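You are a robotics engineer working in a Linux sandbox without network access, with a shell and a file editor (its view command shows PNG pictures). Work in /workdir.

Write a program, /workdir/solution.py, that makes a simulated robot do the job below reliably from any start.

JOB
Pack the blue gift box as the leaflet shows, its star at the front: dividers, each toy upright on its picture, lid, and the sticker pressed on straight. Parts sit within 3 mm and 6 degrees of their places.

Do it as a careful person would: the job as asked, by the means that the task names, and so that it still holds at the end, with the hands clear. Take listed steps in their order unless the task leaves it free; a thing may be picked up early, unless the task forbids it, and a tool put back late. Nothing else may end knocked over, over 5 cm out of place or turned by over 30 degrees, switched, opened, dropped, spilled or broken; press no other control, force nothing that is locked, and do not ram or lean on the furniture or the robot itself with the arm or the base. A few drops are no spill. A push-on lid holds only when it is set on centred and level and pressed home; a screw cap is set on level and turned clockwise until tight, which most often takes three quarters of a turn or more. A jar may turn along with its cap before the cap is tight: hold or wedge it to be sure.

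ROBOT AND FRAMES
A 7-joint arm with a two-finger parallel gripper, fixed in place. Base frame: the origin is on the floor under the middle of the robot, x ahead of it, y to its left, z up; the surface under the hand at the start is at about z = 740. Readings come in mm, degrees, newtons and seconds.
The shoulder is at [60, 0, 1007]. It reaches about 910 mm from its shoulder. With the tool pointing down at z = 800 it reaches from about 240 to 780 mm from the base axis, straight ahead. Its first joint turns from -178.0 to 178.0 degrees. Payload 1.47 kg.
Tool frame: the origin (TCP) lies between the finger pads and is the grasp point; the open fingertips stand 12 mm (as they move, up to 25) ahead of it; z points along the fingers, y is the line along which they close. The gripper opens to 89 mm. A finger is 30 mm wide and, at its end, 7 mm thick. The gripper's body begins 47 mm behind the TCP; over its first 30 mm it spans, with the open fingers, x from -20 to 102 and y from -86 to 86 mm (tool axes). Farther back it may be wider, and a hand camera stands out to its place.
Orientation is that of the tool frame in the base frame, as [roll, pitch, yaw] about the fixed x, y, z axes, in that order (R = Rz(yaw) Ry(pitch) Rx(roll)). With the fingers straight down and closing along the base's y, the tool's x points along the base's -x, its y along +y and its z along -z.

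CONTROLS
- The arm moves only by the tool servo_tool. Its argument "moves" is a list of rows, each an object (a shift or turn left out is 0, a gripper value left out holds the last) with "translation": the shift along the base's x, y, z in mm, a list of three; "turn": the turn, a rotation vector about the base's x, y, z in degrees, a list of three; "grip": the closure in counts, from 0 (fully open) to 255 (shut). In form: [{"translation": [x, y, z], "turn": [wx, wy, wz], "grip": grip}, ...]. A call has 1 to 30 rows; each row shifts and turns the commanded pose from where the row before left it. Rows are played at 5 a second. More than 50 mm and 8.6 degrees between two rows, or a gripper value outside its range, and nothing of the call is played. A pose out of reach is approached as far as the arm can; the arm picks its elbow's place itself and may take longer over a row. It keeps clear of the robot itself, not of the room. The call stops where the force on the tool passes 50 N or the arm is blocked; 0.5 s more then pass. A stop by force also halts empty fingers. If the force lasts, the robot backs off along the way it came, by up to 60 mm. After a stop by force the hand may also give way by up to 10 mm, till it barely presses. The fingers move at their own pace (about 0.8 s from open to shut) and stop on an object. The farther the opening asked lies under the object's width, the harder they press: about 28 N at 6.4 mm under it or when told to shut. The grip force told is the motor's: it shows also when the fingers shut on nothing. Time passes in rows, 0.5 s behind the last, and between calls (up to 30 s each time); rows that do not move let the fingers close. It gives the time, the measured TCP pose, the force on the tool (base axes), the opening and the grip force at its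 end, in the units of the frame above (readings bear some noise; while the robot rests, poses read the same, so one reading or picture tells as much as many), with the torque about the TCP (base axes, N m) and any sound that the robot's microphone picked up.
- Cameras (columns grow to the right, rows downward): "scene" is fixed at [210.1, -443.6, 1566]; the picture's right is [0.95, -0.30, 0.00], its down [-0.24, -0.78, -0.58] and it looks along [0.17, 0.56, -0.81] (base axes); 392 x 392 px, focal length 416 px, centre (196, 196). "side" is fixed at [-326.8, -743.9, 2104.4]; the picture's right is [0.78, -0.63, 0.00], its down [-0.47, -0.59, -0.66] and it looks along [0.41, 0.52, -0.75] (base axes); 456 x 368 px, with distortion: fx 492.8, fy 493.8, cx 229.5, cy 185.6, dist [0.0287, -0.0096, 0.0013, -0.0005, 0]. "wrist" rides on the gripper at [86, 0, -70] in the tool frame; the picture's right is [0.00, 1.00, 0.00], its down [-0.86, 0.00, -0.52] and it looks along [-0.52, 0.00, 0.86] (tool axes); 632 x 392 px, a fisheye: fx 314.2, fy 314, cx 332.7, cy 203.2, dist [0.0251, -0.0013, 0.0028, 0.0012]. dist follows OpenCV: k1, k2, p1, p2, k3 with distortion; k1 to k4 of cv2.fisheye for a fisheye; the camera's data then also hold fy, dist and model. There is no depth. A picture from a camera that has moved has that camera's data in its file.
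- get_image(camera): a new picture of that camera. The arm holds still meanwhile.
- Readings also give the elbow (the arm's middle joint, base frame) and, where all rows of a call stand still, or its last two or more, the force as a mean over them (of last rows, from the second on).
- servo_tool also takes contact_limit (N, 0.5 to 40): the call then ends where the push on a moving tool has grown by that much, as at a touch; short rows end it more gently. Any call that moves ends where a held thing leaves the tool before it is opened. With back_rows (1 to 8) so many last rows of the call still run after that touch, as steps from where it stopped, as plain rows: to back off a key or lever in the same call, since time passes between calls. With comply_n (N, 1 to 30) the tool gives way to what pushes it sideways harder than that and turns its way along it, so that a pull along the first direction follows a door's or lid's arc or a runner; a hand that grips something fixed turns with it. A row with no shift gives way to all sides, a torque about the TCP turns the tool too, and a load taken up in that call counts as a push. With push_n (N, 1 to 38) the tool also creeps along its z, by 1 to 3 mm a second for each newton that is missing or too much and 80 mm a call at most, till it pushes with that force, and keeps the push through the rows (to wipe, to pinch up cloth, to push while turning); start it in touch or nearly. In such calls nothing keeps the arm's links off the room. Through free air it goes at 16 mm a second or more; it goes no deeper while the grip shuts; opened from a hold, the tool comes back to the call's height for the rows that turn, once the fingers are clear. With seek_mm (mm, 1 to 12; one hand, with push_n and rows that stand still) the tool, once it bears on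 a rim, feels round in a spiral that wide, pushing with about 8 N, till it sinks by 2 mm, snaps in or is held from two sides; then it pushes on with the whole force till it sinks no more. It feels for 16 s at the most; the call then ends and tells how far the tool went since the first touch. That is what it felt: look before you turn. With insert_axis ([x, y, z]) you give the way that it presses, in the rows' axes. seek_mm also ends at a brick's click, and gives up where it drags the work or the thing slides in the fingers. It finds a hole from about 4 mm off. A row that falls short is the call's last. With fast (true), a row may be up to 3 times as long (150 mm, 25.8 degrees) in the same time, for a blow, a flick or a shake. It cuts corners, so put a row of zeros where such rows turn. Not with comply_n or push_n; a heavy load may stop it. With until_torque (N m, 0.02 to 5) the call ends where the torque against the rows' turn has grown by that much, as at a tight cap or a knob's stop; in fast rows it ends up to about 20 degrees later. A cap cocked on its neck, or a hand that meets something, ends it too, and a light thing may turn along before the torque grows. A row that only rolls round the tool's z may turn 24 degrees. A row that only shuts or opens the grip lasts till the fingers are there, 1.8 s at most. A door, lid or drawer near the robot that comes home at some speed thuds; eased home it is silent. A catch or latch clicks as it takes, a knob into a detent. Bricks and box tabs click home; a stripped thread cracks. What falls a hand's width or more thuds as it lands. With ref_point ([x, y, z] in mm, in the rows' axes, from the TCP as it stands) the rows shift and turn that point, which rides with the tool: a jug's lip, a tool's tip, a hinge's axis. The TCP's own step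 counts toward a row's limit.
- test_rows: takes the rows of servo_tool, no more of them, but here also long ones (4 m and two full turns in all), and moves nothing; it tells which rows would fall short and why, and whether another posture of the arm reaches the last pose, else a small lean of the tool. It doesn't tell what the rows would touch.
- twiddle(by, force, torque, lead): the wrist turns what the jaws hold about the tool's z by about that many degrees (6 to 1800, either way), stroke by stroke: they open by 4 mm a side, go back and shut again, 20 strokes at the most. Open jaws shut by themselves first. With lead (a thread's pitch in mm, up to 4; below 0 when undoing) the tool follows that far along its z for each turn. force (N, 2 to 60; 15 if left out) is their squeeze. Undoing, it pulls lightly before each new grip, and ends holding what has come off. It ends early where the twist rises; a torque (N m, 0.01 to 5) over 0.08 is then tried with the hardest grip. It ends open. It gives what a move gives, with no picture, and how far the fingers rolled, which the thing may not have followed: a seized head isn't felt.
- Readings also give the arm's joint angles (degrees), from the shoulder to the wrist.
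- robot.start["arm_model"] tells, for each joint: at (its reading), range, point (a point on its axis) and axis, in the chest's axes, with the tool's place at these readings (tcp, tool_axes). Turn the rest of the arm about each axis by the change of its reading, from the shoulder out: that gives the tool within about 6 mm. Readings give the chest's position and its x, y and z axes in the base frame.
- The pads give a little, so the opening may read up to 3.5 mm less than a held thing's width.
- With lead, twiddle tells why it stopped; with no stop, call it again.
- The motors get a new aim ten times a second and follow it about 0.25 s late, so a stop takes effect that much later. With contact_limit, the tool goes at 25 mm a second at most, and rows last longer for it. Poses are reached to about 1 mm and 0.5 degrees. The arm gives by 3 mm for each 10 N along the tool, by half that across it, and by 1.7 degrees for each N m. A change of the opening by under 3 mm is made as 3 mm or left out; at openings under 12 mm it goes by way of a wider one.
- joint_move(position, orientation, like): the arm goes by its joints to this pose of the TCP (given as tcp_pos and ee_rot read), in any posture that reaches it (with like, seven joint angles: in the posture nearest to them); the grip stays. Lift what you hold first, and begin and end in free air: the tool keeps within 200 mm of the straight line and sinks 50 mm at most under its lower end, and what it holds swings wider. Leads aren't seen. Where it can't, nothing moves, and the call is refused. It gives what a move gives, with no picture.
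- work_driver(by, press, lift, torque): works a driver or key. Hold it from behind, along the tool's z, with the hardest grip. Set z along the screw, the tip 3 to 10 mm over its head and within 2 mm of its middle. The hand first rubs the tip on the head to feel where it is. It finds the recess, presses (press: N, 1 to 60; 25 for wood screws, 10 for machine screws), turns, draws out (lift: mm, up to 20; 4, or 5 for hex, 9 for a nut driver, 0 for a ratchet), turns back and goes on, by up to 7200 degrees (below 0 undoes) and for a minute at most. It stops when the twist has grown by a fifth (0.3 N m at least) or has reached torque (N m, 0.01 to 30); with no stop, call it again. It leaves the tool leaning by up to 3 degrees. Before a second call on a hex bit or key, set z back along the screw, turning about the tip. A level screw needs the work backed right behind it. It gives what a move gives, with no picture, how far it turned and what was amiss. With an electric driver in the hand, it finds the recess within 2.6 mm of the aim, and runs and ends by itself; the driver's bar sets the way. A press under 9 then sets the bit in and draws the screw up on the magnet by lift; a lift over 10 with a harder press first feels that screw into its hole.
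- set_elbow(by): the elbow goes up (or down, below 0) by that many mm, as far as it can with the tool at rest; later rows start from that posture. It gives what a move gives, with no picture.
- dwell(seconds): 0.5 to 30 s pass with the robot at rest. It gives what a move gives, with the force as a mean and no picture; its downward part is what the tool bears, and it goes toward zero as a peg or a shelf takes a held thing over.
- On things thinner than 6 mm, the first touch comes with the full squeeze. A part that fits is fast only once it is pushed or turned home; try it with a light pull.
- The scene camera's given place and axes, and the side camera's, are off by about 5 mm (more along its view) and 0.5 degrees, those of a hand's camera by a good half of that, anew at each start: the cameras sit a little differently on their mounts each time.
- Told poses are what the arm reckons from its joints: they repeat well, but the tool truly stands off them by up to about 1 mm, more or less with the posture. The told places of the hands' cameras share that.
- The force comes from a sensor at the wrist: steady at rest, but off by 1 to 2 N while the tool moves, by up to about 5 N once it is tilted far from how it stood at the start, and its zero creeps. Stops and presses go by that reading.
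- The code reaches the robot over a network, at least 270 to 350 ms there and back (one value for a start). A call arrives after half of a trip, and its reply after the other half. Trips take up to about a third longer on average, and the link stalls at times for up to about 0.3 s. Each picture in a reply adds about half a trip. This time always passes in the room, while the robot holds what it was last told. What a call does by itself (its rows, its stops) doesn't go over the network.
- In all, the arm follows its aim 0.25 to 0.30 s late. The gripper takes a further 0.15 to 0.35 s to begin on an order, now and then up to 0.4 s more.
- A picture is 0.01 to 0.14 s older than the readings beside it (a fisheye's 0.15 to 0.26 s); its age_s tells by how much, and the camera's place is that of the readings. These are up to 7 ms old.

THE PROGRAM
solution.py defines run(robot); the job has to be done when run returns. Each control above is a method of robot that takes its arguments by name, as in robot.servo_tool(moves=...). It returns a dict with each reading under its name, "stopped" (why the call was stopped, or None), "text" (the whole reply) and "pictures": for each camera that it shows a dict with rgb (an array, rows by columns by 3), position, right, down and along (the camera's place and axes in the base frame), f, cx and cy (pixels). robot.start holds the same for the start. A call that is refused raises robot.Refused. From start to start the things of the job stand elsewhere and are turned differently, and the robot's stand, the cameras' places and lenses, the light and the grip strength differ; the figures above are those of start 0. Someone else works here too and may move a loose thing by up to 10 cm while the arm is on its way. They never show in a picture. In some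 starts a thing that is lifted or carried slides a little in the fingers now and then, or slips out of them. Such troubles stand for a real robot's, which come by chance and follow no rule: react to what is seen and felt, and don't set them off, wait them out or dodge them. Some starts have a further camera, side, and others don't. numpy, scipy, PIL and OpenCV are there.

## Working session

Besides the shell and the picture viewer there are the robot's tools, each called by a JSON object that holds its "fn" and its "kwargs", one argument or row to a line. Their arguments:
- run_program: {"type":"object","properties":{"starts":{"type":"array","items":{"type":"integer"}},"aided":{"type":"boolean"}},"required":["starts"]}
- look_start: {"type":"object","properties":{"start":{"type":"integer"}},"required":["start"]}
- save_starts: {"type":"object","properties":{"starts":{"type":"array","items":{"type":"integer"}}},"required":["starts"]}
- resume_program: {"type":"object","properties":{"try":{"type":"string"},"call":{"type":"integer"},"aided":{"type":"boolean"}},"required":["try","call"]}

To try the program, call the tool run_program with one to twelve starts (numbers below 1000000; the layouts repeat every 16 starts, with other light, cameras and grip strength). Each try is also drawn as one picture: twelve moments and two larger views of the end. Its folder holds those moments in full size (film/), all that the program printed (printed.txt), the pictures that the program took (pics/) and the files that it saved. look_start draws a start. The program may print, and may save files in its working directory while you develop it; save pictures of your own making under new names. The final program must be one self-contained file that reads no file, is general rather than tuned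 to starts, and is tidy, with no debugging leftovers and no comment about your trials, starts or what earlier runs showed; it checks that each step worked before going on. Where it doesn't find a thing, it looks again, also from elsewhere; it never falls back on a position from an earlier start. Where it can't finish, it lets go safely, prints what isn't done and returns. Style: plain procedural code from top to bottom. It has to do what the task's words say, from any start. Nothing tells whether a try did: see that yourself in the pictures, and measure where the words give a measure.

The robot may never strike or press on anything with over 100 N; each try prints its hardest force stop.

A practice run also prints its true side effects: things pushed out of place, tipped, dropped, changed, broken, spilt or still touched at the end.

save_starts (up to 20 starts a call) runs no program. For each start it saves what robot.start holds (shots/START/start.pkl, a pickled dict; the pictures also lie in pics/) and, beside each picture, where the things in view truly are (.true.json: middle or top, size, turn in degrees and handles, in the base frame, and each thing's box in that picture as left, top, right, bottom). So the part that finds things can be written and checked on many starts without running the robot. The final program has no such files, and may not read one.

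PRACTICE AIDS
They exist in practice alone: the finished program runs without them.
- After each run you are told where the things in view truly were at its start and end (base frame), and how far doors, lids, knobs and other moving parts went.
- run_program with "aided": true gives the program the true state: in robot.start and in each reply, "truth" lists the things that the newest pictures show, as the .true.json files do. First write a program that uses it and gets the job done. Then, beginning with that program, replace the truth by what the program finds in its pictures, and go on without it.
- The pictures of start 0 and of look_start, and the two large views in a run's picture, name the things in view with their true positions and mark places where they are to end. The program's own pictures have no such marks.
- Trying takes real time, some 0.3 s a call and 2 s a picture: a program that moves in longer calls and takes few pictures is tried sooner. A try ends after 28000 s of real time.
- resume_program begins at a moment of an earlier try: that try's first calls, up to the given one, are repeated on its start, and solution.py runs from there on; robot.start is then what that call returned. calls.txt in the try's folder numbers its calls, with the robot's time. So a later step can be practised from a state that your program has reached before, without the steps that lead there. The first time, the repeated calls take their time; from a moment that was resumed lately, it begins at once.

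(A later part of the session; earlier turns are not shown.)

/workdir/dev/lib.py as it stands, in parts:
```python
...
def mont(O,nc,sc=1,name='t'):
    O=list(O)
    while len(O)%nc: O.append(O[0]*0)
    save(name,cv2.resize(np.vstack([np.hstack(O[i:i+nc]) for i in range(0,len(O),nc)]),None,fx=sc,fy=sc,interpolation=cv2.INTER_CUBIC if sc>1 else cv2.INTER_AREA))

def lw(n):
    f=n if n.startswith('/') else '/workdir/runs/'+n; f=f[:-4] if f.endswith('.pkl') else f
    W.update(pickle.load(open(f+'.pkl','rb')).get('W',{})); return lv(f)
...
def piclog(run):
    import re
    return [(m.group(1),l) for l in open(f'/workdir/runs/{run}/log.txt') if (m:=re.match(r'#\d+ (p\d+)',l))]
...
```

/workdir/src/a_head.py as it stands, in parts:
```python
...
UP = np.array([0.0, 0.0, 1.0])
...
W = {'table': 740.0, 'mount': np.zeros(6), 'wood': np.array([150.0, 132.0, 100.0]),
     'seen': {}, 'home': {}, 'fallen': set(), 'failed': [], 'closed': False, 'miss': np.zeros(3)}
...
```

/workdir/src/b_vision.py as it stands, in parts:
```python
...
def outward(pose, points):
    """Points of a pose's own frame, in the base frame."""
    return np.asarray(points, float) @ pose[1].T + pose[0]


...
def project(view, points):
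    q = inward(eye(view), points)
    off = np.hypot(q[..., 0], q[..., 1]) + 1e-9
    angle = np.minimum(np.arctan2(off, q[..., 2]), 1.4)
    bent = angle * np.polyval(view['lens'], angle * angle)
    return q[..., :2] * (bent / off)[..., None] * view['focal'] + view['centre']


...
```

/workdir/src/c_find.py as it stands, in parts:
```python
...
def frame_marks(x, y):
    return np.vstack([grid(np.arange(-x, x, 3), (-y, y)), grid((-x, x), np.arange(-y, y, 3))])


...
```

```bash
cd /workdir; cat src/c_find.py; for f in dev/dbg.py dev/drop.py dev/x7.py dev/x4.py dev/mkres.py dev/show.sh dev/t53.py dev/t32.py dev/stop_toys.py; do echo "#### $f"; cat $f; done; ls runs | tail -20
```

```text
# ---------------------------------------------------------------- models

def lid_edges(camera):
    rows = [block_outline((-92, -83, 0), (92, 83, 22), 'blue', camera)]
    for a in (-1, 1):
        for b in (-1, 1):
            rows.append(edge((a * 8.25, b * 25, 22), (a * 8.25, b * 80, 22), (-a, 0, 0), 'blue'))
            rows.append(edge((a * 58, b * 8.25, 22), (a * 89, b * 8.25, 22), (0, -b, 0), 'blue'))
    rows = np.vstack(rows)
    return rows[(abs(rows[:, 0]) > 8) & (abs(rows[:, 1]) > 8)]


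def box_edges(camera):
    if W['closed']:
        rows = lid_edges(camera - 44 * UP)
        return rows[rows[:, 2] > 1] + np.append(44 * UP, np.zeros(7))
    return block_outline((-88, -79, 0), (88, 79, 62), 'blue', camera)


def divider_edges(kind, camera):
    """The rim of a divider's top edge, about the middle of that edge. From close by, only the camera's end of it."""
    length, colour, _ = DIVIDERS[kind]
    end = length / 2
    rows = [edge((1 - end, 1.5 * side, 0), (end - 1, 1.5 * side, 0), (0, side, 0), colour, 2) for side in (-1, 1)]
    rows += [edge((side * end, -0.8, 0), (side * end, 0.8, 0), (side, 0, 0), colour, 0.16) for side in (-1, 1)]
    rows = np.vstack(rows)
    return rows if camera[2] > 130 else rows[rows[:, 0] * np.sign(camera[0]) > end - 10]


def plate_edges(kind, pose, camera):
    """The outline of a divider that lies at about this pose, as far as nothing hides it."""
    length, colour, _ = DIVIDERS[kind]
    rows = block_outline((-length / 2, -1.5, -36), (length / 2, 1.5, 0), colour, camera, 2)
    points = outward(pose, rows[:, :3])
    return rows[unhidden(outward(pose, camera), points, points, kind, 4) | (np.arange(len(rows)) == 0)]


def sticker_edges(camera):
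    rows = [edge((22 * a, low, 0), (22 * a, high, 0), (a, 0, 0), 'white', 2) for a in (-1, 1)
            for low, high in ((-27, -6), (7, 27))]
    return np.vstack(rows + [edge((-21, 28 * b, 0), (21, 28 * b, 0), (0, b, 0), 'white', 2) for b in (-1, 1)])


def laid_edges(camera):
    """On the lid the sticker ends where the blue begins; its printed frame can't be taken for that."""
    rows = sticker_edges(camera)
    return np.hstack([rows[:, :6], -rows[:, 6:9], np.full((len(rows), 1), CLASS['blue'])])


def free_end_edges(camera):
    """The end of the sticker that lies on the lid first. It draws back a little when the rest is laid down."""
    rows = laid_edges(camera)
    return rows[rows[:, 1] > 0] + 0.7 * np.eye(10)[1]


def frame_marks(x, y):
    return np.vstack([grid(np.arange(-x, x, 3), (-y, y)), grid((-x, x), np.arange(-y, y, 3))])


def pattern(kind):
    """How a thing looks from above: a height, the span of yaws, and (marks, classes, weight) terms."""
    if kind == 'box' and W['closed']:
        return 65, *pattern('lid')[1:]
    if kind == 'box':
        return 55, 180, [(frame_marks(86, 77), ['blue'], 0.6),
                         (grid(range(-60, 61, 6), range(-54, 55, 6)), ['white'], 0.5)]
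    if kind == 'lid':
        cross = np.vstack([grid(range(-84, 85, 3), (-3, 3)), grid((-3, 3), range(-75, 76, 3))])
        quarters = grid(np.r_[-84:-17:6, 18:85:6], np.r_[-78:-17:6, 18:79:6])
        return 22, 180, [(quarters, ['blue'], 0.6), (cross, ['yellow'], 0.4), (frame_marks(102, 93), ['blue'], -0.4)]
    if kind == 'sticker':
        feeder = np.vstack([grid(range(-39, 40, 6), range(36, 80, 6)), grid((-39, -30, 30, 39), range(12, 36, 6))])
        return STICKER_HEIGHT, 360, [(frame_marks(18, 24), ['white', 'pink'], 0.4), (feeder, ['dark'], 0.4),
                                     (grid(range(-12, 13, 3), range(-21, -2, 3)), ['pink'], 0.6),
                                     (grid((-33, 33), range(-27, -8, 3)), ['white'], -0.3)]
    if kind == 'leaflet':
        xs = range(-200, 201, 6)
        sheet, foot = grid(xs, range(6, 120, 6)), grid(xs, (3, 6, 9))
        table = np.vstack([grid(xs, (-12, -9, -6)), grid(np.r_[-245:-215:3, 215:245:3], (0, 6, 12))])
        return 0, 360, [(sheet, ['white', 'blue'], 0.6), (sheet, ['blue'], 5.0), (foot, ['white'], 0.6), (table, ['wood'], 0.8)]
    if kind in DIVIDERS:
        length, colour, _ = DIVIDERS[kind]
        xs = np.arange(6 - length / 2, length / 2 - 5, 3)
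        return 41, 180, [(grid(xs, (0,)), [colour], 1.0), (grid(xs, (-12, 12)), ['white', 'blue', 'dark'], -1.0),
                         (grid(xs, (-6, 6)), [colour], -0.4),
                         (grid((-length / 2 - 8, length / 2 + 8), (0,)), [colour], -0.2)]
    colours = sorted({colour for _, colour in TOYS[kind][1]})
    disc, ring = grid(range(-15, 16, 3), range(-15, 16, 3)), frame_marks(33, 33)
    terms = [(disc, [colour], 8.0) for colour in main_colours(kind)]
    return 26, 1, terms + [(disc, colours, 0.6), (ring, colours, -0.6), (ring, ['wood'], 0.6)]


# ---------------------------------------------------------------- searching

def ranked(found):
    """Pairs of something and its score, the best first."""
    return sorted(found, key=lambda one: -one[1])


def share(view, names):
    """How likely each pixel is to have one of these colours."""
    return sum(view['class'][CLASS[name]] for name in names)


def clearness(view, points):
    """How well a view shows these points: near, steep and free of the fingers."""
    way = eye(view)[0] - points
    distance = np.linalg.norm(way, axis=-1)
    return sample(view['free'], project(view, points)) * (way[..., 2] / distance) ** 2 * (300 / distance) ** 2


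def best_views(views, point, count):
    spots = point + grid((-25, 0, 25), (-25, 0, 25))
    return sorted(views, key=lambda view: -clearness(view, spots).min())[:count]


def scan(views, kind, count, taken=()):
    """The likeliest places of a thing on a plan of the table that is made from the views."""
    height, span, terms = pattern(kind)
    xs = np.arange(-840, 840, 3.0)
    plan = grid(xs + 60, xs, (W['table'] + height,)).reshape(len(xs), len(xs), 3)
    weights = [clearness(view, plan) ** 3 for view in views]
    pixels = [project(view, plan) for view in views]
    layers = [sum(w * sample(share(view, names), at) for view, w, at in zip(views, weights, pixels))
              / (sum(weights) + 1e-4) for _, names, _ in terms]
    layers = [cv2.GaussianBlur(layer.astype(np.float32), (0, 0), 0.5) for layer in layers]
    best, yaws = np.full(plan.shape[:2], -1.0), np.zeros(plan.shape[:2])
    for yaw in np.arange(0, span, 2.5 if kind in DIVIDERS else 6):
        score = 0
        for (marks, _, weight), layer in zip(terms, layers):
            cells = np.round(marks @ about_z(yaw).T / 3).astype(int)[:, :2]
            half = abs(cells).max()
            kernel = np.zeros((2 * half + 1,) * 2, np.float32)
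            np.add.at(kernel, tuple((cells + half).T), weight / len(marks))
            score = score + np.minimum(cv2.filter2D(layer, -1, kernel), 1 if weight <= 1 else 0.6 / (len(terms) - 3))
        yaws[score > best] = yaw
        best = np.maximum(best, score)
    best[np.hypot(xs[:, None], xs) > 840] = -1
    for pose, half in taken:
        best[(abs(inward(pose, plan)[..., :2]) < half).all(-1)] = -1
    found = []
    for _ in range(count):
        i, j = np.unravel_index(best.argmax(), best.shape)
        found.append(((plan[i, j].copy(), about_z(yaws[i, j])), best[i, j]))
        near = abs(inward(found[-1][0], plan))
        best[(near[..., 0] < (120 if kind in DIVIDERS else 27)) & (near[..., 1] < 27)] = -1
    return found


def within_box(place):
    return (abs(inward(W['seen']['box'], place)[:2]) < (85, 76)).all()


def refit_toy(view, kind, pose):
    rough, agreement = fit_toy([view], kind, pose, (15, 15, 0, 0, 0, 0))
    if agreement > 0.25 and apart(rough, pose)[0] > 6:
        return rough
    pose, roundness = centre_toy(view, kind, pose)
    return pose if roundness > 0.42 and (agreement > 0.25 or within_box(pose[0])) else None


def refit_divider(view, kind, pose):
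    """Its two ends tell where a standing divider is along its length, and whether it is down in its rack."""
    model = partial(divider_edges, kind)
    pose, agreement = ranked(fit_edges([view], model, (outward(pose, (shift, 0, 0)), pose[1]), (15, 15, 6, 0, 0, 8), 16)
                             for shift in sorted(range(-48, 49, 12), key=abs))[0]
    if abs(pose[0][2] - W['table'] - 41) < 4:
        pose, agreement = fit_edges([view], model, upright(*pose[0][:2], 41, heading(pose[1][:, 0])), STANDING, 8)
    return pose if agreement > 0.75 else None


def refit(view, kind, pose, spread=STANDING, reach=16):
    """The pose of a thing after fitting it to a view, or None where that doesn't show it there."""
    if kind in TOYS:
        return refit_toy(view, kind, pose)
    if kind in DIVIDERS and spread == STANDING:
        return refit_divider(view, kind, pose)
    models = {'box': box_edges, 'lid': lid_edges, 'sticker': sticker_edges, 'laid': laid_edges, 'free end': free_end_edges}
    pose, agreement = fit_edges([view], models.get(kind, partial(divider_edges, kind)), pose, spread, reach)
    return pose if agreement > 0.5 else None


def seek(views, kind, taken=()):
    """Where the views show a thing on the table, the likeliest place first."""
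    found = []
    for pose, score in scan(views, kind, 6 if kind in TOYS else 3, taken):
        near = best_views(views, pose[0], 2)
        if kind in TOYS:
            fits = [fit_toy([view], kind, pose, (15, 15, 0, 0, 0, 0), 1.0) for view in near]
            pose, agreement = ranked(fits)[0]
            score = (score + agreement) / 2 - 0.13
        elif kind in ('box', 'lid') and score > 0.45:
            base = outward(pose, (0, 0, W['table'] - pose[0][2]))
            fits = [fit_edges(near, box_edges if kind == 'box' else lid_edges, (base, pose[1] @ about_z(yaw)),
                              (15, 15, 2, 0, 0, 8), 14) for yaw in (0, 90)]
            pose, score = ranked(fits)[0]
        if score > 0.3:
            found.append((pose, score))
    return ranked(found)


def match(view, points, classes):
    """For each set of points, how well their colours agree with the view, from -1 to 1."""
    pixels = project(view, points)
    gain = np.full(pixels.shape[:-1], -1.0)
    for k in np.unique(classes):
        gain[..., classes == k] += 2 * sample(view['class'][k], pixels[..., classes == k, :])
    weight = np.where(classes == CLASS['white'], 0.4, 1.0)
    return gain * sample(view['free'], pixels) @ weight / weight.sum()


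def floor_picture(kind):
    """Marks on a toy's picture, about the middle of its cell, and their classes."""
    outline, bands = TOYS[kind]
    spots = grid(range(-18, 19), range(1, 53))
    spots = spots[abs(spots[:, 0]) < np.interp(spots[:, 1], *np.array(outline).T, right=0)]
    band = np.searchsorted([top for top, _ in bands], spots[:, 1])
    return (spots - [0, 26.5, 0]) * 0.735 + 4 * UP, np.array([CLASS[colour] for _, colour in bands])[band]


def read_floor(views, box):
    """The box's pose with its star at the front, and the cell whose picture shows each toy."""
    floor_view = best_views(views, box[0], 1)[0]
    readings = []
    for yaw in (0, 180):
        pose = box[0], box[1] @ about_z(yaw)
        scores = [match(floor_view, outward(pose, [marks + [x, y, 0] for x, y in CELLS]), classes)
                  for marks, classes in map(floor_picture, TOYS)]
        _, cells = linear_sum_assignment(scores, maximize=True)
        star = outward(pose, grid(range(-4, 5, 2), (-79,), range(24, 43, 2)))
        shown = [sample(view['class'][CLASS['yellow']] * view['free'], project(view, star)).mean()
                 for view in views if inward(pose, eye(view)[0])[1] < -160]
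        readings.append((np.array(scores)[range(9), cells].mean() + max(shown, default=0), pose, cells))
    _, pose, cells = max(readings, key=lambda reading: reading[0])
    return pose, {kind: CELLS[cell] for cell, kind in sorted(zip(cells, TOYS))}
#### dev/dbg.py


# ======== practice wrapper
import pickle, sys, time, warnings; warnings.filterwarnings("ignore", "Gimbal")
np.set_printoptions(precision=1, suppress=True, linewidth=200)
_LOG = open('log.txt', 'w'); _N = {'pic': 0, 'call': 0, 'truth': [], 'all': {}}
def _log(*a): print(*a, file=_LOG, flush=True)
def _p(pose): return None if pose is None else f"{pose[0]} {Rotation.from_matrix(pose[1]).as_euler('xyz', degrees=True)}"
def _chain():
    f = sys._getframe(2); o = []
    while f and f.f_code.co_name not in ('run', '_run'):
        if f.f_code.co_name[0] not in '<_' and f.f_code.co_name not in ('follow', 'g', 'look', 'look_from', 'persist'): o.append(f.f_code.co_name)
        f = f.f_back
    return '<'.join(o[:3])
def _nm(k): return ('long' if DIVIDERS[k][0] > 160 else 'short') + ' divider' if k in DIVIDERS else k.replace('free end', 'sticker').replace('laid', 'sticker')
def _held():
    T = [t for t in _N['truth'] if LOAD and _nm(LOAD['kind']) in t['name']]
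    if not T: return ''
    t = min(T, key=lambda t: np.linalg.norm(t['centre'] - outward(ARM['pose'], (0, 0, 30))))
    return f"HELD {t['name']} {inward(ARM['pose'], t['centre'])} tilt {t['tilt']} w {ARM['width']}"
class _Spy:
    def __init__(s, r): s.r = r; s.start = r.start; s.Refused = r.Refused
    def __getattr__(s, n):
        def call(**k):
            _N['call'] += 1
            try: r = getattr(s.r, n)(**k)
            except s.r.Refused as e:
                _N['call'] -= 1; _log('  REFUSED', n, str(e)[:160], k if n == 'joint_move' else ''); raise
            if n == 'get_image':
                name = f"p{_N['pic']:03d}"; _N['pic'] += 1; _N['truth'] = r.get('truth', [])
                pickle.dump(dict(r, p=ARM['pose'][0], R=ARM['pose'][1], width=ARM['width'], W={k: v for k, v in W.items() if k != 'survey'}, LOAD=dict(LOAD), call=_N['call']), open(name + '.pkl', 'wb'))
                _log(f"#{_N['call']} {name}", _chain(), _held())
            else:
                snd = [l for l in r['text'].split('\n') if 'sound' in l or 'heard' in l]
                _log(f" #{_N['call']} {r['time_s']:.0f}s", _chain(), r['tcp_pos'], 'F', r['contact_force'], 'w', r['width'], 'q', [int(a) for a in r['joint angles']], *(['STOP', r['stopped'][15:50]] if r['stopped'] else []), *snd)
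                if snd or (r['stopped'] and 'contact_limit' not in k): print('!', _N['call'], _chain(), LOAD.get('kind'), round(r['tcp_pos'][2]), (r['stopped'] or '')[15:45], *snd)
            return r
        return call
def _wrap(name, fmt):
    if name not in globals(): return
    f = globals()[name]
    def g(*a, **k):
        r = f(*a, **k); _log('   ', name, fmt(r, *a)); return r
    globals()[name] = g
def _tr(kind, pose):
    t = [t for t in _N['truth'] if _nm(kind) in t['name']]
    if not t or pose is None: return ''
    t = min(t, key=lambda t: np.linalg.norm(t['centre'] - pose[0])); return f"TRUE {t['centre']} {t['yaw']} tilt {t['tilt']}"
def _rel(kind):
    b = [t for t in _N['truth'] if 'gift box' in t['name']]; t = [t for t in _N['truth'] if kind in t['name']]
    if not b or not t: return None
    box = W['seen']['box']
    return box[1].T @ (np.array(t[0]['centre']) - b[0]['centre'])
_wrap('refit', lambda r, v, kind, pose, *a: f"{kind} {_p(r)} d {None if r is None else inward(pose, r[0])} q {_N.get('q', 0):.2f} {_tr(kind, r or pose)}")
_wrap('measure_load', lambda r, v: f"{LOAD['kind']} {_p(LOAD['held'])}")
_wrap('seek', lambda r, v, kind, *a: f"{kind} {[(p[0][:2].round().tolist(), round(float(q), 2)) for p, q in r[:3]]}")
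_wrap('study_table', lambda r, *a: f"{W['mount']} {_p(W['seen']['box'])} {list(W['cells'])}")
_wrap('find_toy', lambda r, robot, kind: f"{kind} {(r := np.linalg.norm(r)):.1f} " + (f"ERR {inward(W['seen']['box'], W['seen'][kind][0])[:2] - W['cells'][kind]} true {None if _rel(kind) is None else _rel(kind)[:2] - W['cells'][kind]}" if r < 30 else ''))
for _n in ('sink', 'press'): _wrap(_n, lambda r, *a: f'{r:.1f}')
for _n in ('slip_between_walls', 'divider_seated', 'lid_seated'): _wrap(_n, lambda r, *a: r)
for _n in ('fit_edges', 'fit_toy'):
    def _g(*a, _f=globals()[_n], **k):
        r = _f(*a, **k); _N['q'] = r[1]; return r
    globals()[_n] = _g
def _sticker(r, *a):
    t = [t for t in _N['truth'] if 'sticker' in t['name']]; b = [t for t in _N['truth'] if 'lid' in t['name']]; R = W['seen']['box'][1]
    if t and b: print('sticker true', (R.T @ (np.array(t[0]['centre']) - b[0]['centre']) - [53, -47, 0])[:2], int(wrap(t[0]['yaw'] - heading(R[:, 0])).round()), t[0]['foot_top_z'], 'lid', b[0]['foot_top_z'], 'flip', W['flip'], 'lays', _N.get('lays'))
_wrap('press_sticker', _sticker)
def _rf(v, kind, pose, *a, _f=refit):
    r = _f(v, kind, pose, *a)
    if kind in ('free end', 'laid'): _N.setdefault('lays', []).append(r and inward(pose, r[0])[:2].round(1).tolist())
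    return r
refit = _rf
def _toys(robot, _f=close_lid):
    if 'said' not in _N:
        _N['said'] = 1; print('toys', ' '.join(f"{k[:4]} {v}" for k, v in _N['all'].items()), 'table', round(W['table'], 1))
    return _f(robot)
close_lid = _toys
def _ft(robot, kind, _f=find_toy):
    r = _f(robot, kind); e = _rel(kind)
    if 1.6 < np.linalg.norm(r) < 8: print('A', kind, f"{np.linalg.norm(r):.1f}/{np.nan if e is None else np.linalg.norm(e[:2] - W['cells'][kind]):.1f}")
    _N['all'][kind] = f"{np.linalg.norm(r):.1f}/{np.nan if e is None else np.linalg.norm(e[:2] - W['cells'][kind]):.1f}"
    return r
find_toy = _ft
def _se(robot, kind, _f=search):
    P = _f(robot, kind); c = outward(P, (0, 0, -18 if kind in DIVIDERS else 22 if kind == 'lid' else 0))
    t = min([t for t in _N['truth'] if _nm(kind) in t['name']], key=lambda t: np.linalg.norm(t['centre'] - c), default=None)
    print('S', _N['call'], kind, 'box' * int(within_box(c)), f"z{c[2] - W['table']:.0f} t{tilt(P):.0f}", t and f"e{np.linalg.norm(t['centre'] - c):.0f} t{t['tilt']}")
    return P
search = _se
def _bh(kind, holds, around, _f=best_hold):
    h = _f(kind, holds, around)
    if h and sys._getframe(1).f_code.co_name != 'drag': print(f" H c{h[3]:.0f} o{h[1]:.0f} lean{180 - tilt(h[0][1]):.0f} z{compose(inverse(h[0][1]), h[2])[1][2, 2]:.1f}")
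    return h
best_hold = _bh
_wrap('any_pose', lambda r, v, kind, place: f"{kind} {place} -> {_p(r[0])} {r[1]:.2f}")
for _n in ('drag', 'lay_on_rim', 'put_back'):
    def _g(*a, _f=globals()[_n], _n=_n):
        print(' ', _n, _N['call'], end=' '); r = _f(*a); print('' if r is None else r); return r
    globals()[_n] = _g
def _init(s, text):
    Exception.__init__(s, text); print('T', _N['call'], text); _log('TROUBLE', text)
Trouble.__init__ = _init
_run = run
def run(robot):
    t = time.process_time()
    try: _run(_Spy(robot))
    except Trouble as e: print("GAVE UP", e)
    except SystemExit: pass
    finally: print('cpu', round(time.process_time() - t), 'pics', _N['pic'])
#### dev/drop.py


# ======== practice: forced drops
_DONE = set(); EARLY = 0.3
def _rng(robot):
    if 'rng' not in globals(): globals()['rng'] = np.random.default_rng(int(robot.start['pictures']['wrist']['rgb'].sum()))
def take(robot, kind, pose, path, narrowest, _f=take):
    _rng(robot)
    if kind in _DONE or kind not in DROP or kind in W['fallen'] or rng.uniform() > EARLY: return _f(robot, kind, pose, path, narrowest)
    _DONE.add(kind)
    if rng.uniform() > CHANCE: return _f(robot, kind, pose, path, narrowest)
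    seize(robot, kind, pose, path, narrowest); lift(robot, rng.uniform(25, 70), 8)
    move(robot, (ARM['aim'][0] + rng.normal(0, 2, 3), turn(np.append(rng.normal(0, 4, 2), 0)) @ ARM['aim'][1]))
    robot.servo_tool(moves=[{'translation': [0, 0, 6], 'grip': 60}] * 5)
    print('DROP early', kind)
    note(robot.servo_tool(moves=[{'grip': 255}]))
def carry(robot, pose, _f=carry):
    kind = LOAD['kind']
    _rng(robot)
    if kind in _DONE or kind not in DROP or kind in W['fallen'] or kind == 'sticker': return _f(robot, pose)
    _DONE.add(kind)
    if rng.uniform() > CHANCE: return _f(robot, pose)
    start = ARM['aim']; part = rng.uniform(globals().get('LOW', 0.05), 1.0) ** 0.8
    spin = bearing(pose[0]) - bearing(start[0]) - roll(pose) + roll(start)
    rel = Rotation.from_matrix(about_z(-spin) @ pose[1] @ start[1].T).as_rotvec(degrees=True)
    mid = start[0] + part * (pose[0] - start[0]), turn(np.append(rng.normal(0, 8 if kind in TOYS else 2, 2), 0)) @ about_z(spin * part) @ turn(rel * part) @ start[1]
    d = unit(pose[0] - start[0]) * 20
    _f(robot, (mid[0] - 3 * d, mid[1]))
    robot.servo_tool(moves=[{'translation': d.tolist()}] * 3 + [{'translation': d.tolist(), 'grip': 60}] * 2)
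    print('DROP', kind, round(part, 2))
    note(robot.servo_tool(moves=[{'grip': 255}]))
#### dev/x7.py
DROP = list(TOYS); CHANCE = 0.75; EARLY = 0; LOW = 0.5
def close_lid(robot): raise SystemExit
#### dev/x4.py
DROP = list(TOYS); CHANCE = 0.6
def close_lid(robot): raise SystemExit
#### dev/mkres.py
import sys,pickle,base64,zlib
r=pickle.load(open(f'/workdir/runs/{sys.argv[1]}/{sys.argv[2]}.pkl','rb'))
b=base64.b64encode(zlib.compress(pickle.dumps(r['W']))).decode()
open('/workdir/dev/res.py','w').write(f'''
def study_table(robot):
    import base64, zlib, pickle
    W.update(pickle.loads(zlib.decompress(base64.b64decode("{b}"))))
    W['survey'] = []
''')
print(r['call'], r['W']['fallen'])
#### dev/show.sh
show () 
{ 
    grep -n "" runs/$1/log.txt | sed -E 's/ q \[[^]]*\]//; s/ +/ /g; s/\[ /[/g' | awk -v a="#$2 " -v n=$3 'index($0,a)&&!f{f=1} f&&n-->0' | cut -c1-${4:-165};
    echo
}
#### dev/t53.py
from t32 import *
run='050_start270'; V=[lw(f'{run}/p{k}') for k in range(135,139)]; kind='skittle'; t=tru(V[-1],kind)
P,s=any_pose(V,kind,np.array(t['centre'])); box=W['seen']['box']; W['failed']=[]
print(inward(box,P[0]),box[1].T@P[1][:,2],tilt(P),toy_foot(kind,P))
around=obstacles(kind,P[0]); pose=P[0], about_z(heading(P[1][:, 2])) @ turn([0, tilt(P), 0])
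res=[]
for height, spin, slant in product((42,34,26,18,11), range(0, 360, 15), range(-180, 180, 10)):
    axes = pose[1] @ pointing(spin, slant)
    if steep_enough(axes):
        width, core = toy_width(kind, height - 12, height + 12), outward(pose, grid((0,), (0,), height - np.r_[20:33:2]))
        for depth,spare,aside in product((-3,1,6),(4,),(0,-3,3,-6,6)):
            tool=tips_at(core[3] + depth * axes[:, 2]+aside*axes[:,1], axes, width)
            res.append((clearance(tool,width+spare,around),height,spin,slant,depth,abs(aside),round(bite(tool,width,core),1),round(width+spare)))
for depth in (-3,1,6):
  for aside in (0,3,6):
    print(depth,aside,[tuple(np.round(r,1).tolist()) for r in sorted([r for r in res if r[4]==depth and r[5]==aside],reverse=True)[:2]])
#### dev/t32.py
from lib import *
for f in ('d_move','e_plan','e_steps','f_mend'): exec(compile(open(f'/workdir/src/{f}.py').read(),f,'exec'))
import re
def cases(prefix,n=3):
    """first outlook + first close-up of each search"""
    for d in sorted(glob.glob(f'/workdir/runs/{prefix}_start*')):
        run=d.split('/')[-1]; L=open(d+'/log.txt').read().split('\n'); pics=[]
        for l in L:
            m=re.match(r'#\d+ (p\d+) (\S+)',l)
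            if m: pics.append((m[1],m[2]))
            m=re.match(r'\s+any_pose (\w+ divider) \[(.*?)\]',l)
            if m and len(pics)>=n and all('views_about<outlooks' in p[1] for p in pics[-n:]):
                yield run,m[1],[p[0] for p in pics[-n:]]; pics=[]
def fallen(V,kind):
    nm=('long' if DIVIDERS[kind][0]>160 else 'short')+' divider'
    T=[t for v in V for t in v['rec']['truth'] if t['name']==nm]
    others=[outward(p,(0,0,-18)) for k,p in W['seen'].items() if k in DIVIDERS and k!=kind]
    T=[t for t in T if all(np.linalg.norm(t['centre']-o)>9 for o in others)]
    return T[0] if T else None
if __name__=='__main__':
  C=list(cases(sys.argv[1],int(sys.argv[2]))); par=int(sys.argv[3])
  for i,(run,kind,ps) in enumerate(C):
    if i%2!=par: continue
    V=[lw(f'{run}/{p}') for p in ps]; t=fallen(V,kind)
    if t is None: print(run,ps[0],'not in view'); continue
    near=W['seen'][kind][0]; t0=time.time(); P,s=any_pose(V,kind,near)
    e=np.linalg.norm(outward(P,(0,0,-18))-t['centre'])
    print(run[-3:],ps[0],kind[:5],'box' if within_box(np.array(t['centre'])) else '   ',f"d {np.linalg.norm((near-t['centre'])[:2]):.0f} z {t['centre'][2]-740:.0f} e {e:.0f} tilt {tilt(P):.0f}/{t['tilt']} s {s:.2f} fill {face_share([without_lookalikes(v,kind) for v in V],kind,P):.2f}", f'{time.time()-t0:.0f}s','<<<'*int(e>4 or abs(tilt(P)-t['tilt'])>8),flush=True)
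#### dev/stop_toys.py
def pack_toy(robot, kind): raise SystemExit
046_start258
046_start259
046_start260
046_start261
046_start262
046_start263
047_start258
048_start258
049_start264
049_start265
049_start266
049_start267
050_start268
050_start269
050_start270
050_start271
051_start272
051_start273
051_start274
051_start275
```

```bash
cd /workdir; cat dev/lib.py; cat dev/ed.py; for s in 272 273 274 275; do echo == $s; cat runs/051_start$s/printed.txt | cut -c1-150 | tail -32; done
```

```text
import glob,pickle,time,sys
for f in ('a_head','b_vision','c_find','c_loose'):
    try: exec(compile(open(f'/workdir/src/{f}.py').read(),f,'exec'))
    except FileNotFoundError: pass
np.set_printoptions(precision=2, suppress=True, linewidth=200)
RUNS=sorted(glob.glob('/workdir/runs/01[12]_start*'))
def things(d):
    T={}
    for f in [d+'/start.pkl']+sorted(glob.glob(d+'/sv*.pkl')+glob.glob(d+'/cal*.pkl')):
        for t in pickle.load(open(f,'rb'))['truth']: T[(t['name'],tuple(t['centre']))]=t
    o={}
    for (n,c),t in T.items(): o.setdefault(n.replace('wooden ',''),[]).append(np.r_[c,t['yaw']])
    return o
def lv(f):
    r=pickle.load(open(f if f.endswith('pkl') else f+'.pkl','rb'))
    v=make_view(r['pictures']['wrist'],r['width']); v['raw']=r['pictures']['wrist']['rgb']; v['rec']=r
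    return v
def save(f, im): cv2.imwrite('/workdir/v/' + f + '.png', np.ascontiguousarray(im[:, :, ::-1]) if im.ndim == 3 else im)
PAL=np.array([(190,160,110),(255,255,255),(40,40,40),(40,70,200),(250,220,0),(220,20,20),(20,170,40),(0,170,170),(130,40,170),(255,130,200),(255,130,0),(120,70,30),(150,150,150),(230,230,170)],float)
def paint(v): return np.clip(np.tensordot(v['class']*v['free'],PAL[:len(v['class'])],(0,0)),0,255).astype(np.uint8)
def mont(O,nc,sc=1,name='t'):
    O=list(O)
    while len(O)%nc: O.append(O[0]*0)
    save(name,cv2.resize(np.vstack([np.hstack(O[i:i+nc]) for i in range(0,len(O),nc)]),None,fx=sc,fy=sc,interpolation=cv2.INTER_CUBIC if sc>1 else cv2.INTER_AREA))

def lw(n):
    f=n if n.startswith('/') else '/workdir/runs/'+n; f=f[:-4] if f.endswith('.pkl') else f
    W.update(pickle.load(open(f+'.pkl','rb')).get('W',{})); return lv(f)
def tru(v,kind,near=None):
    T=[t for t in v['rec']['truth'] if kind in t['name']]
    return min(T,key=lambda t:np.linalg.norm(t['centre']-(v['tool'][0] if near is None else near))) if T else None
def piclog(run):
    import re
    return [(m.group(1),l) for l in open(f'/workdir/runs/{run}/log.txt') if (m:=re.match(r'#\d+ (p\d+)',l))]
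def draw_toy(im,v,kind,pose,sc=1,off=(0,0),col=(0,255,0)):
    for r in toy_rings(kind)[0]: cv2.polylines(im,[np.int32(((project(v,outward(pose,r))-off+.5)*sc)*16)],True,col,1,cv2.LINE_AA,4)

def drops(prefix):
    import re
    o=[]
    for d in sorted(glob.glob(f'/workdir/runs/{prefix}_start*')):
        for l in open(d+'/printed.txt'):
            m=re.match(r'DROP (.*?) [\d.]+ pics (\d+) from \[(.*?)\] to \[(.*?)\].* tilt (\d+) yaw (\S+)',l)
            if m: o.append(dict(run=d.split('/')[-1],kind=m[1],pic=int(m[2]),near=np.array(m[3].split(),float),at=np.array(m[4].split(','),float),tilt=int(m[5]),yaw=float(m[6])))
    return o
def dviews(d): return [lw(f"{d['run']}/p{d['pic']+k:03d}") for k in range(6)]
import glob
def sub(a, b, files='/workdir/src/*.py'):
    hits=[f for f in sorted(glob.glob(files)) for _ in range(open(f).read().count(a))]
    if len(hits)!=1: print('!! FAILED', len(hits), repr(a[:70])); return
    s=open(hits[0]).read(); open(hits[0],'w').write(s.replace(a,b))
def redef(name, text):
    """replace a top-level function (text '' removes it)"""
    import re
    for f in sorted(glob.glob('/workdir/src/*.py')):
        s=open(f).read(); m=re.search(r'^def %s\(.*?(?=^\S|\Z)'%name, s.replace('\ndef %s('%name,'\ndef %s('%name), re.S|re.M)
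        i=s.find('\ndef %s('%name)
        if i<0: continue
        m=re.search(r'\n\n\n(?=\S)', s[i+1:]); j=i+1+m.start() if m else len(s.rstrip('\n'))
        s=s[:i+1]+text.strip('\n')+s[j:] if text else s[:i-2]+s[j:]
        open(f,'w').write(s); return
    print('!! NO DEF', name)
== 272
! 56 carry<carry<travel back divider 879 16: the held thing left the to
T 56 the back divider slipped out of the fingers
S 95 back divider box z56 t26 e1 t26
 H c42 o16 lean26 z-1.0
  put_back 104 
DROP tree 0.94
T 285 the tree slipped out of the fingers
S 318 tree box z30 t0 e1 t0
DROP skittle 0.76
T 355 the skittle slipped out of the fingers
S 388 skittle box z30 t54 e1 t53
 H c-0 o24 lean26 z-0.2
T 394 the fingers met something at the skittle
S 429 skittle box z31 t54 e1 t54
 H c1 o24 lean26 z-0.2
T 435 the fingers met something at the skittle
S 470 skittle box z30 t54 e1 t54
 H c-2 o31 lean6 z-0.5
T 476 the fingers met something at the skittle
S 511 skittle box z30 t55 e1 t55
 H c-2 o35 lean5 z-0.6
T 517 the fingers met something at the skittle
S 552 skittle box z30 t55 e1 t55
 H c-2 o35 lean5 z-0.5
T 558 the fingers met something at the skittle
Not done: toys, lid, sticker, because the fingers met something at the skittle.
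cpu 218 pics 99
== 273
DROP rocket 0.6
T 192 the rocket slipped out of the fingers
S 225 rocket box z67 t0 e1 t0
DROP tree 0.68
T 263 the tree slipped out of the fingers
S 296 tree  z13 t102 e1 t103
 H c11 o49 lean2 z0.2
S 345 tree  z13 t102 e1 t104
 H c26 o35 lean42 z-0.5
S 395 tree  z25 t0 e2 t0
DROP skittle 0.84
T 433 the skittle slipped out of the fingers
S 466 skittle box z31 t11 e3 t0
T 475 the fingers met something at the skittle
T 487 the fingers met something at the skittle
T 499 the fingers met something at the skittle
T 509 the fingers met something at the skittle
T 521 the fingers met something at the skittle
Not done: toys, lid, sticker, because the fingers met something at the skittle.
cpu 169 pics 86
== 274
DROP rocket 0.92
T 191 the rocket slipped out of the fingers
S 225 rocket box z30 t0 e1 t0
A rocket 6.6/6.9
DROP skittle 0.79
T 286 the skittle slipped out of the fingers
S 320 skittle box z53 t95 e1 t94
 H c-6 o44 lean47 z0.8
T 394 the box was not found
T 453 the box was not found
T 512 the box was not found
T 571 the box was not found
T 630 the box was not found
Not done: toys, lid, sticker, because the box was not found.
cpu 126 pics 143
== 275
DROP rocket 0.99
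T 192 the rocket slipped out of the fingers
S 225 rocket box z46 t56 e2 t56
 H c4 o29 lean13 z-0.5
S 274 rocket  z27 t0 e2 t0
DROP tree 0.66
T 312 the tree slipped out of the fingers
S 345 tree box z31 t58 e2 t63
 H c-4 o36 lean13 z-0.5
T 351 the fingers met something at the tree
S 384 tree box z30 t61 e2 t63
 H c-5 o36 lean13 z-0.5
T 390 the fingers met something at the tree
S 423 tree box z30 t60 e1 t63
 H c-5 o36 lean30 z-0.0
T 429 the fingers met something at the tree
S 464 tree box z30 t61 e2 t63
 H c-5 o36 lean13 z-0.5
T 470 the fingers met something at the tree
S 503 tree box z30 t62 e2 t63
 H c-5 o36 lean28 z-0.0
T 509 the fingers met something at the tree
Not done: toys, lid, sticker, because the fingers met something at the tree.
cpu 209 pics 95
```

```bash
cd /workdir/dev; cat > t54.py <<'E'
from t32 import *
L=piclog('051_start272')
for p,l in L[:20]: print(l.strip()[:100])
V=[lw(f'051_start272/p{k:03d}') for k in (6,7,8,10)]
lw('051_start272/p020')
O=[]
for v in V:
    c=project(v,outward(W['seen']['box'],(0,0,30))); x,y=np.clip(c-[140,130],0,[632-280,392-260]).astype(int)
    O.append(v['raw'][y:y+260,x:x+280])
mont(O,2,2.5)
E
python3 t54.py
```

```text
#3 p000 survey<study_table
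#6 p001 survey<study_table
#9 p002 survey<study_table
#12 p003 survey<study_table
#15 p004 survey<study_table
#18 p005 survey<study_table
#22 p006 study_table
#24 p007 study_table
#28 p008 study_table
#30 p009 study_table
#33 p010 study_table
#35 p011 study_table
#45 p012 study_table
#49 p013 locate<fit_divider
#63 p014 locate<fit_divider
#68 p015 locate<find_box<recover
#71 p016 views_about<outlooks<search
#74 p017 views_about<outlooks<search
#77 p018 views_about<outlooks<search
#80 p019 views_about<outlooks<search
```

View /workdir/v/t.png

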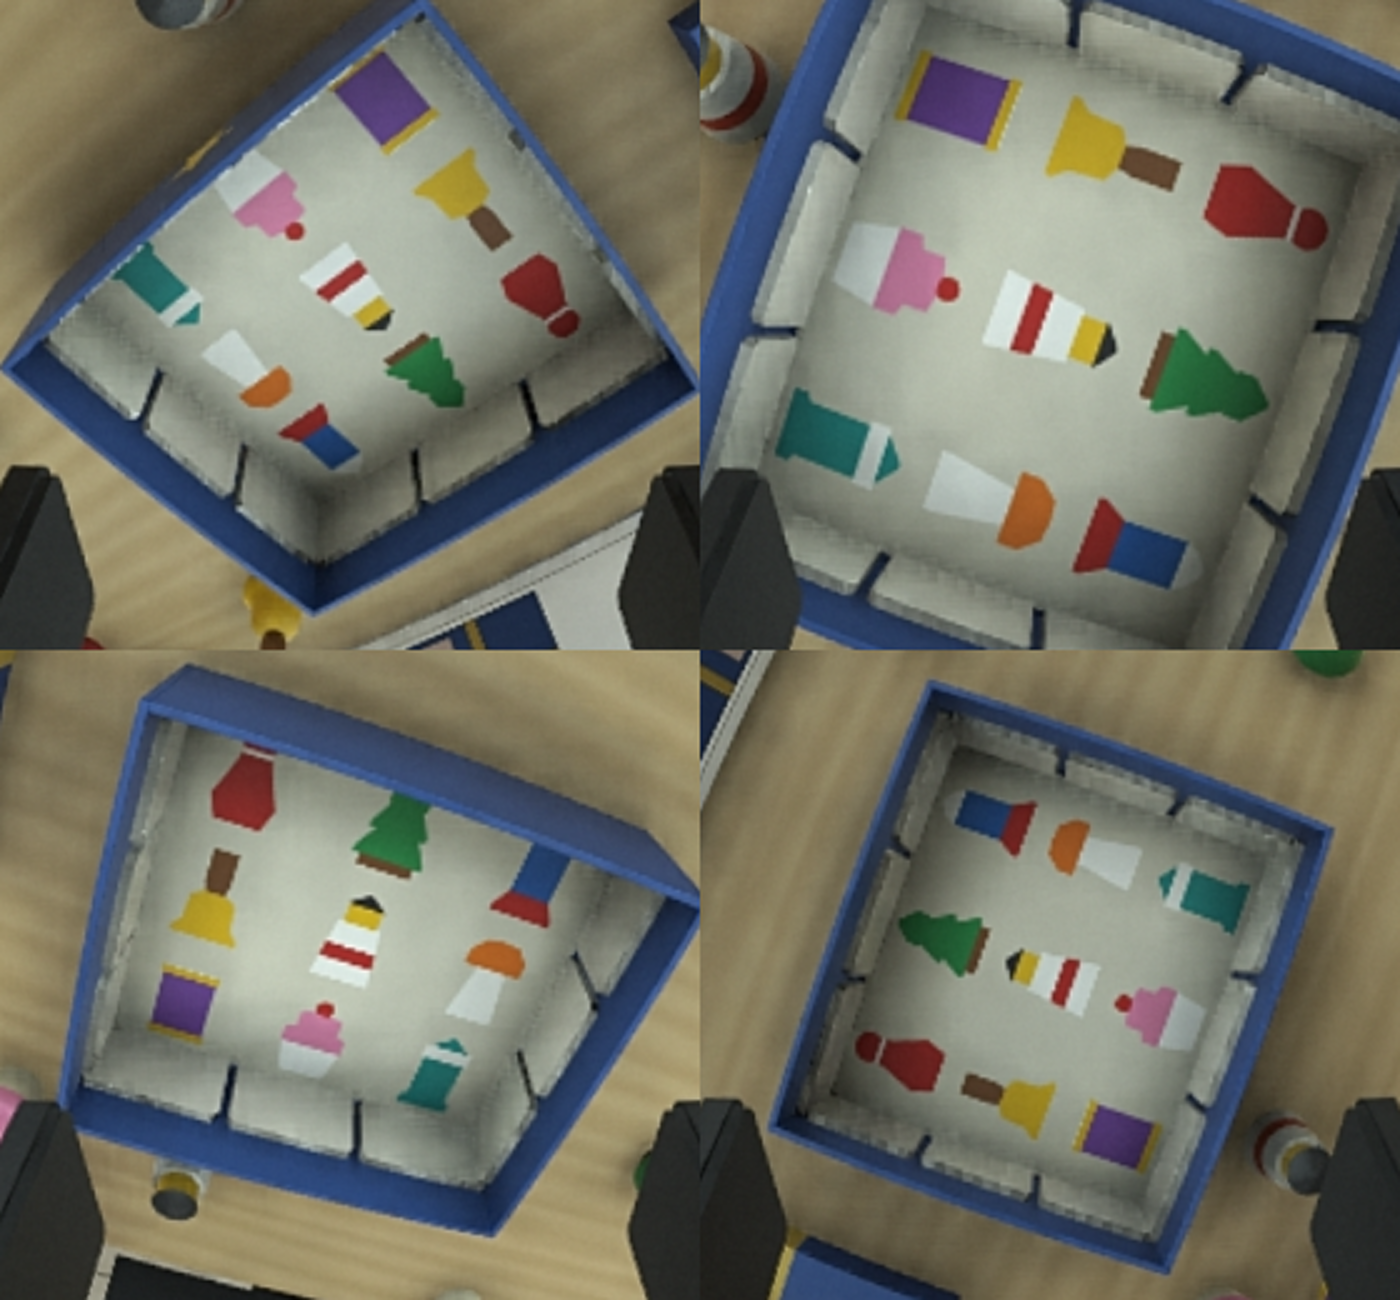

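```bash
cd /workdir/dev; cat > t54.py <<'E'
from t32 import *
V=[lw(f'051_start272/p{k:03d}') for k in (6,7,8,10)]
lw('051_start272/p013')
box=W['seen']['box']; O=[]
for v in V[:2]:
    c=project(v,outward(box,(0,0,30))); x,y=np.clip(c-[140,130],0,[632-280,392-260]).astype(int)
    im=cv2.resize(v['raw'][y:y+260,x:x+280],None,fx=3,fy=3,interpolation=cv2.INTER_CUBIC)
    for (a,b,z,col) in ((81.75,72.75,38,(255,0,0)),(81.75,72.75,4,(0,255,0)),(85,76,62,(255,255,0))):
        for p in (project(v,outward(box,frame_marks(a,b)[::2]+z*UP))-[x,y]+.5)*3: cv2.circle(im,tuple(int(q) for q in p),1,col,-1)
    O.append(im)
mont(O,2,1)
E
python3 t54.py
```

```text
(no output)
```

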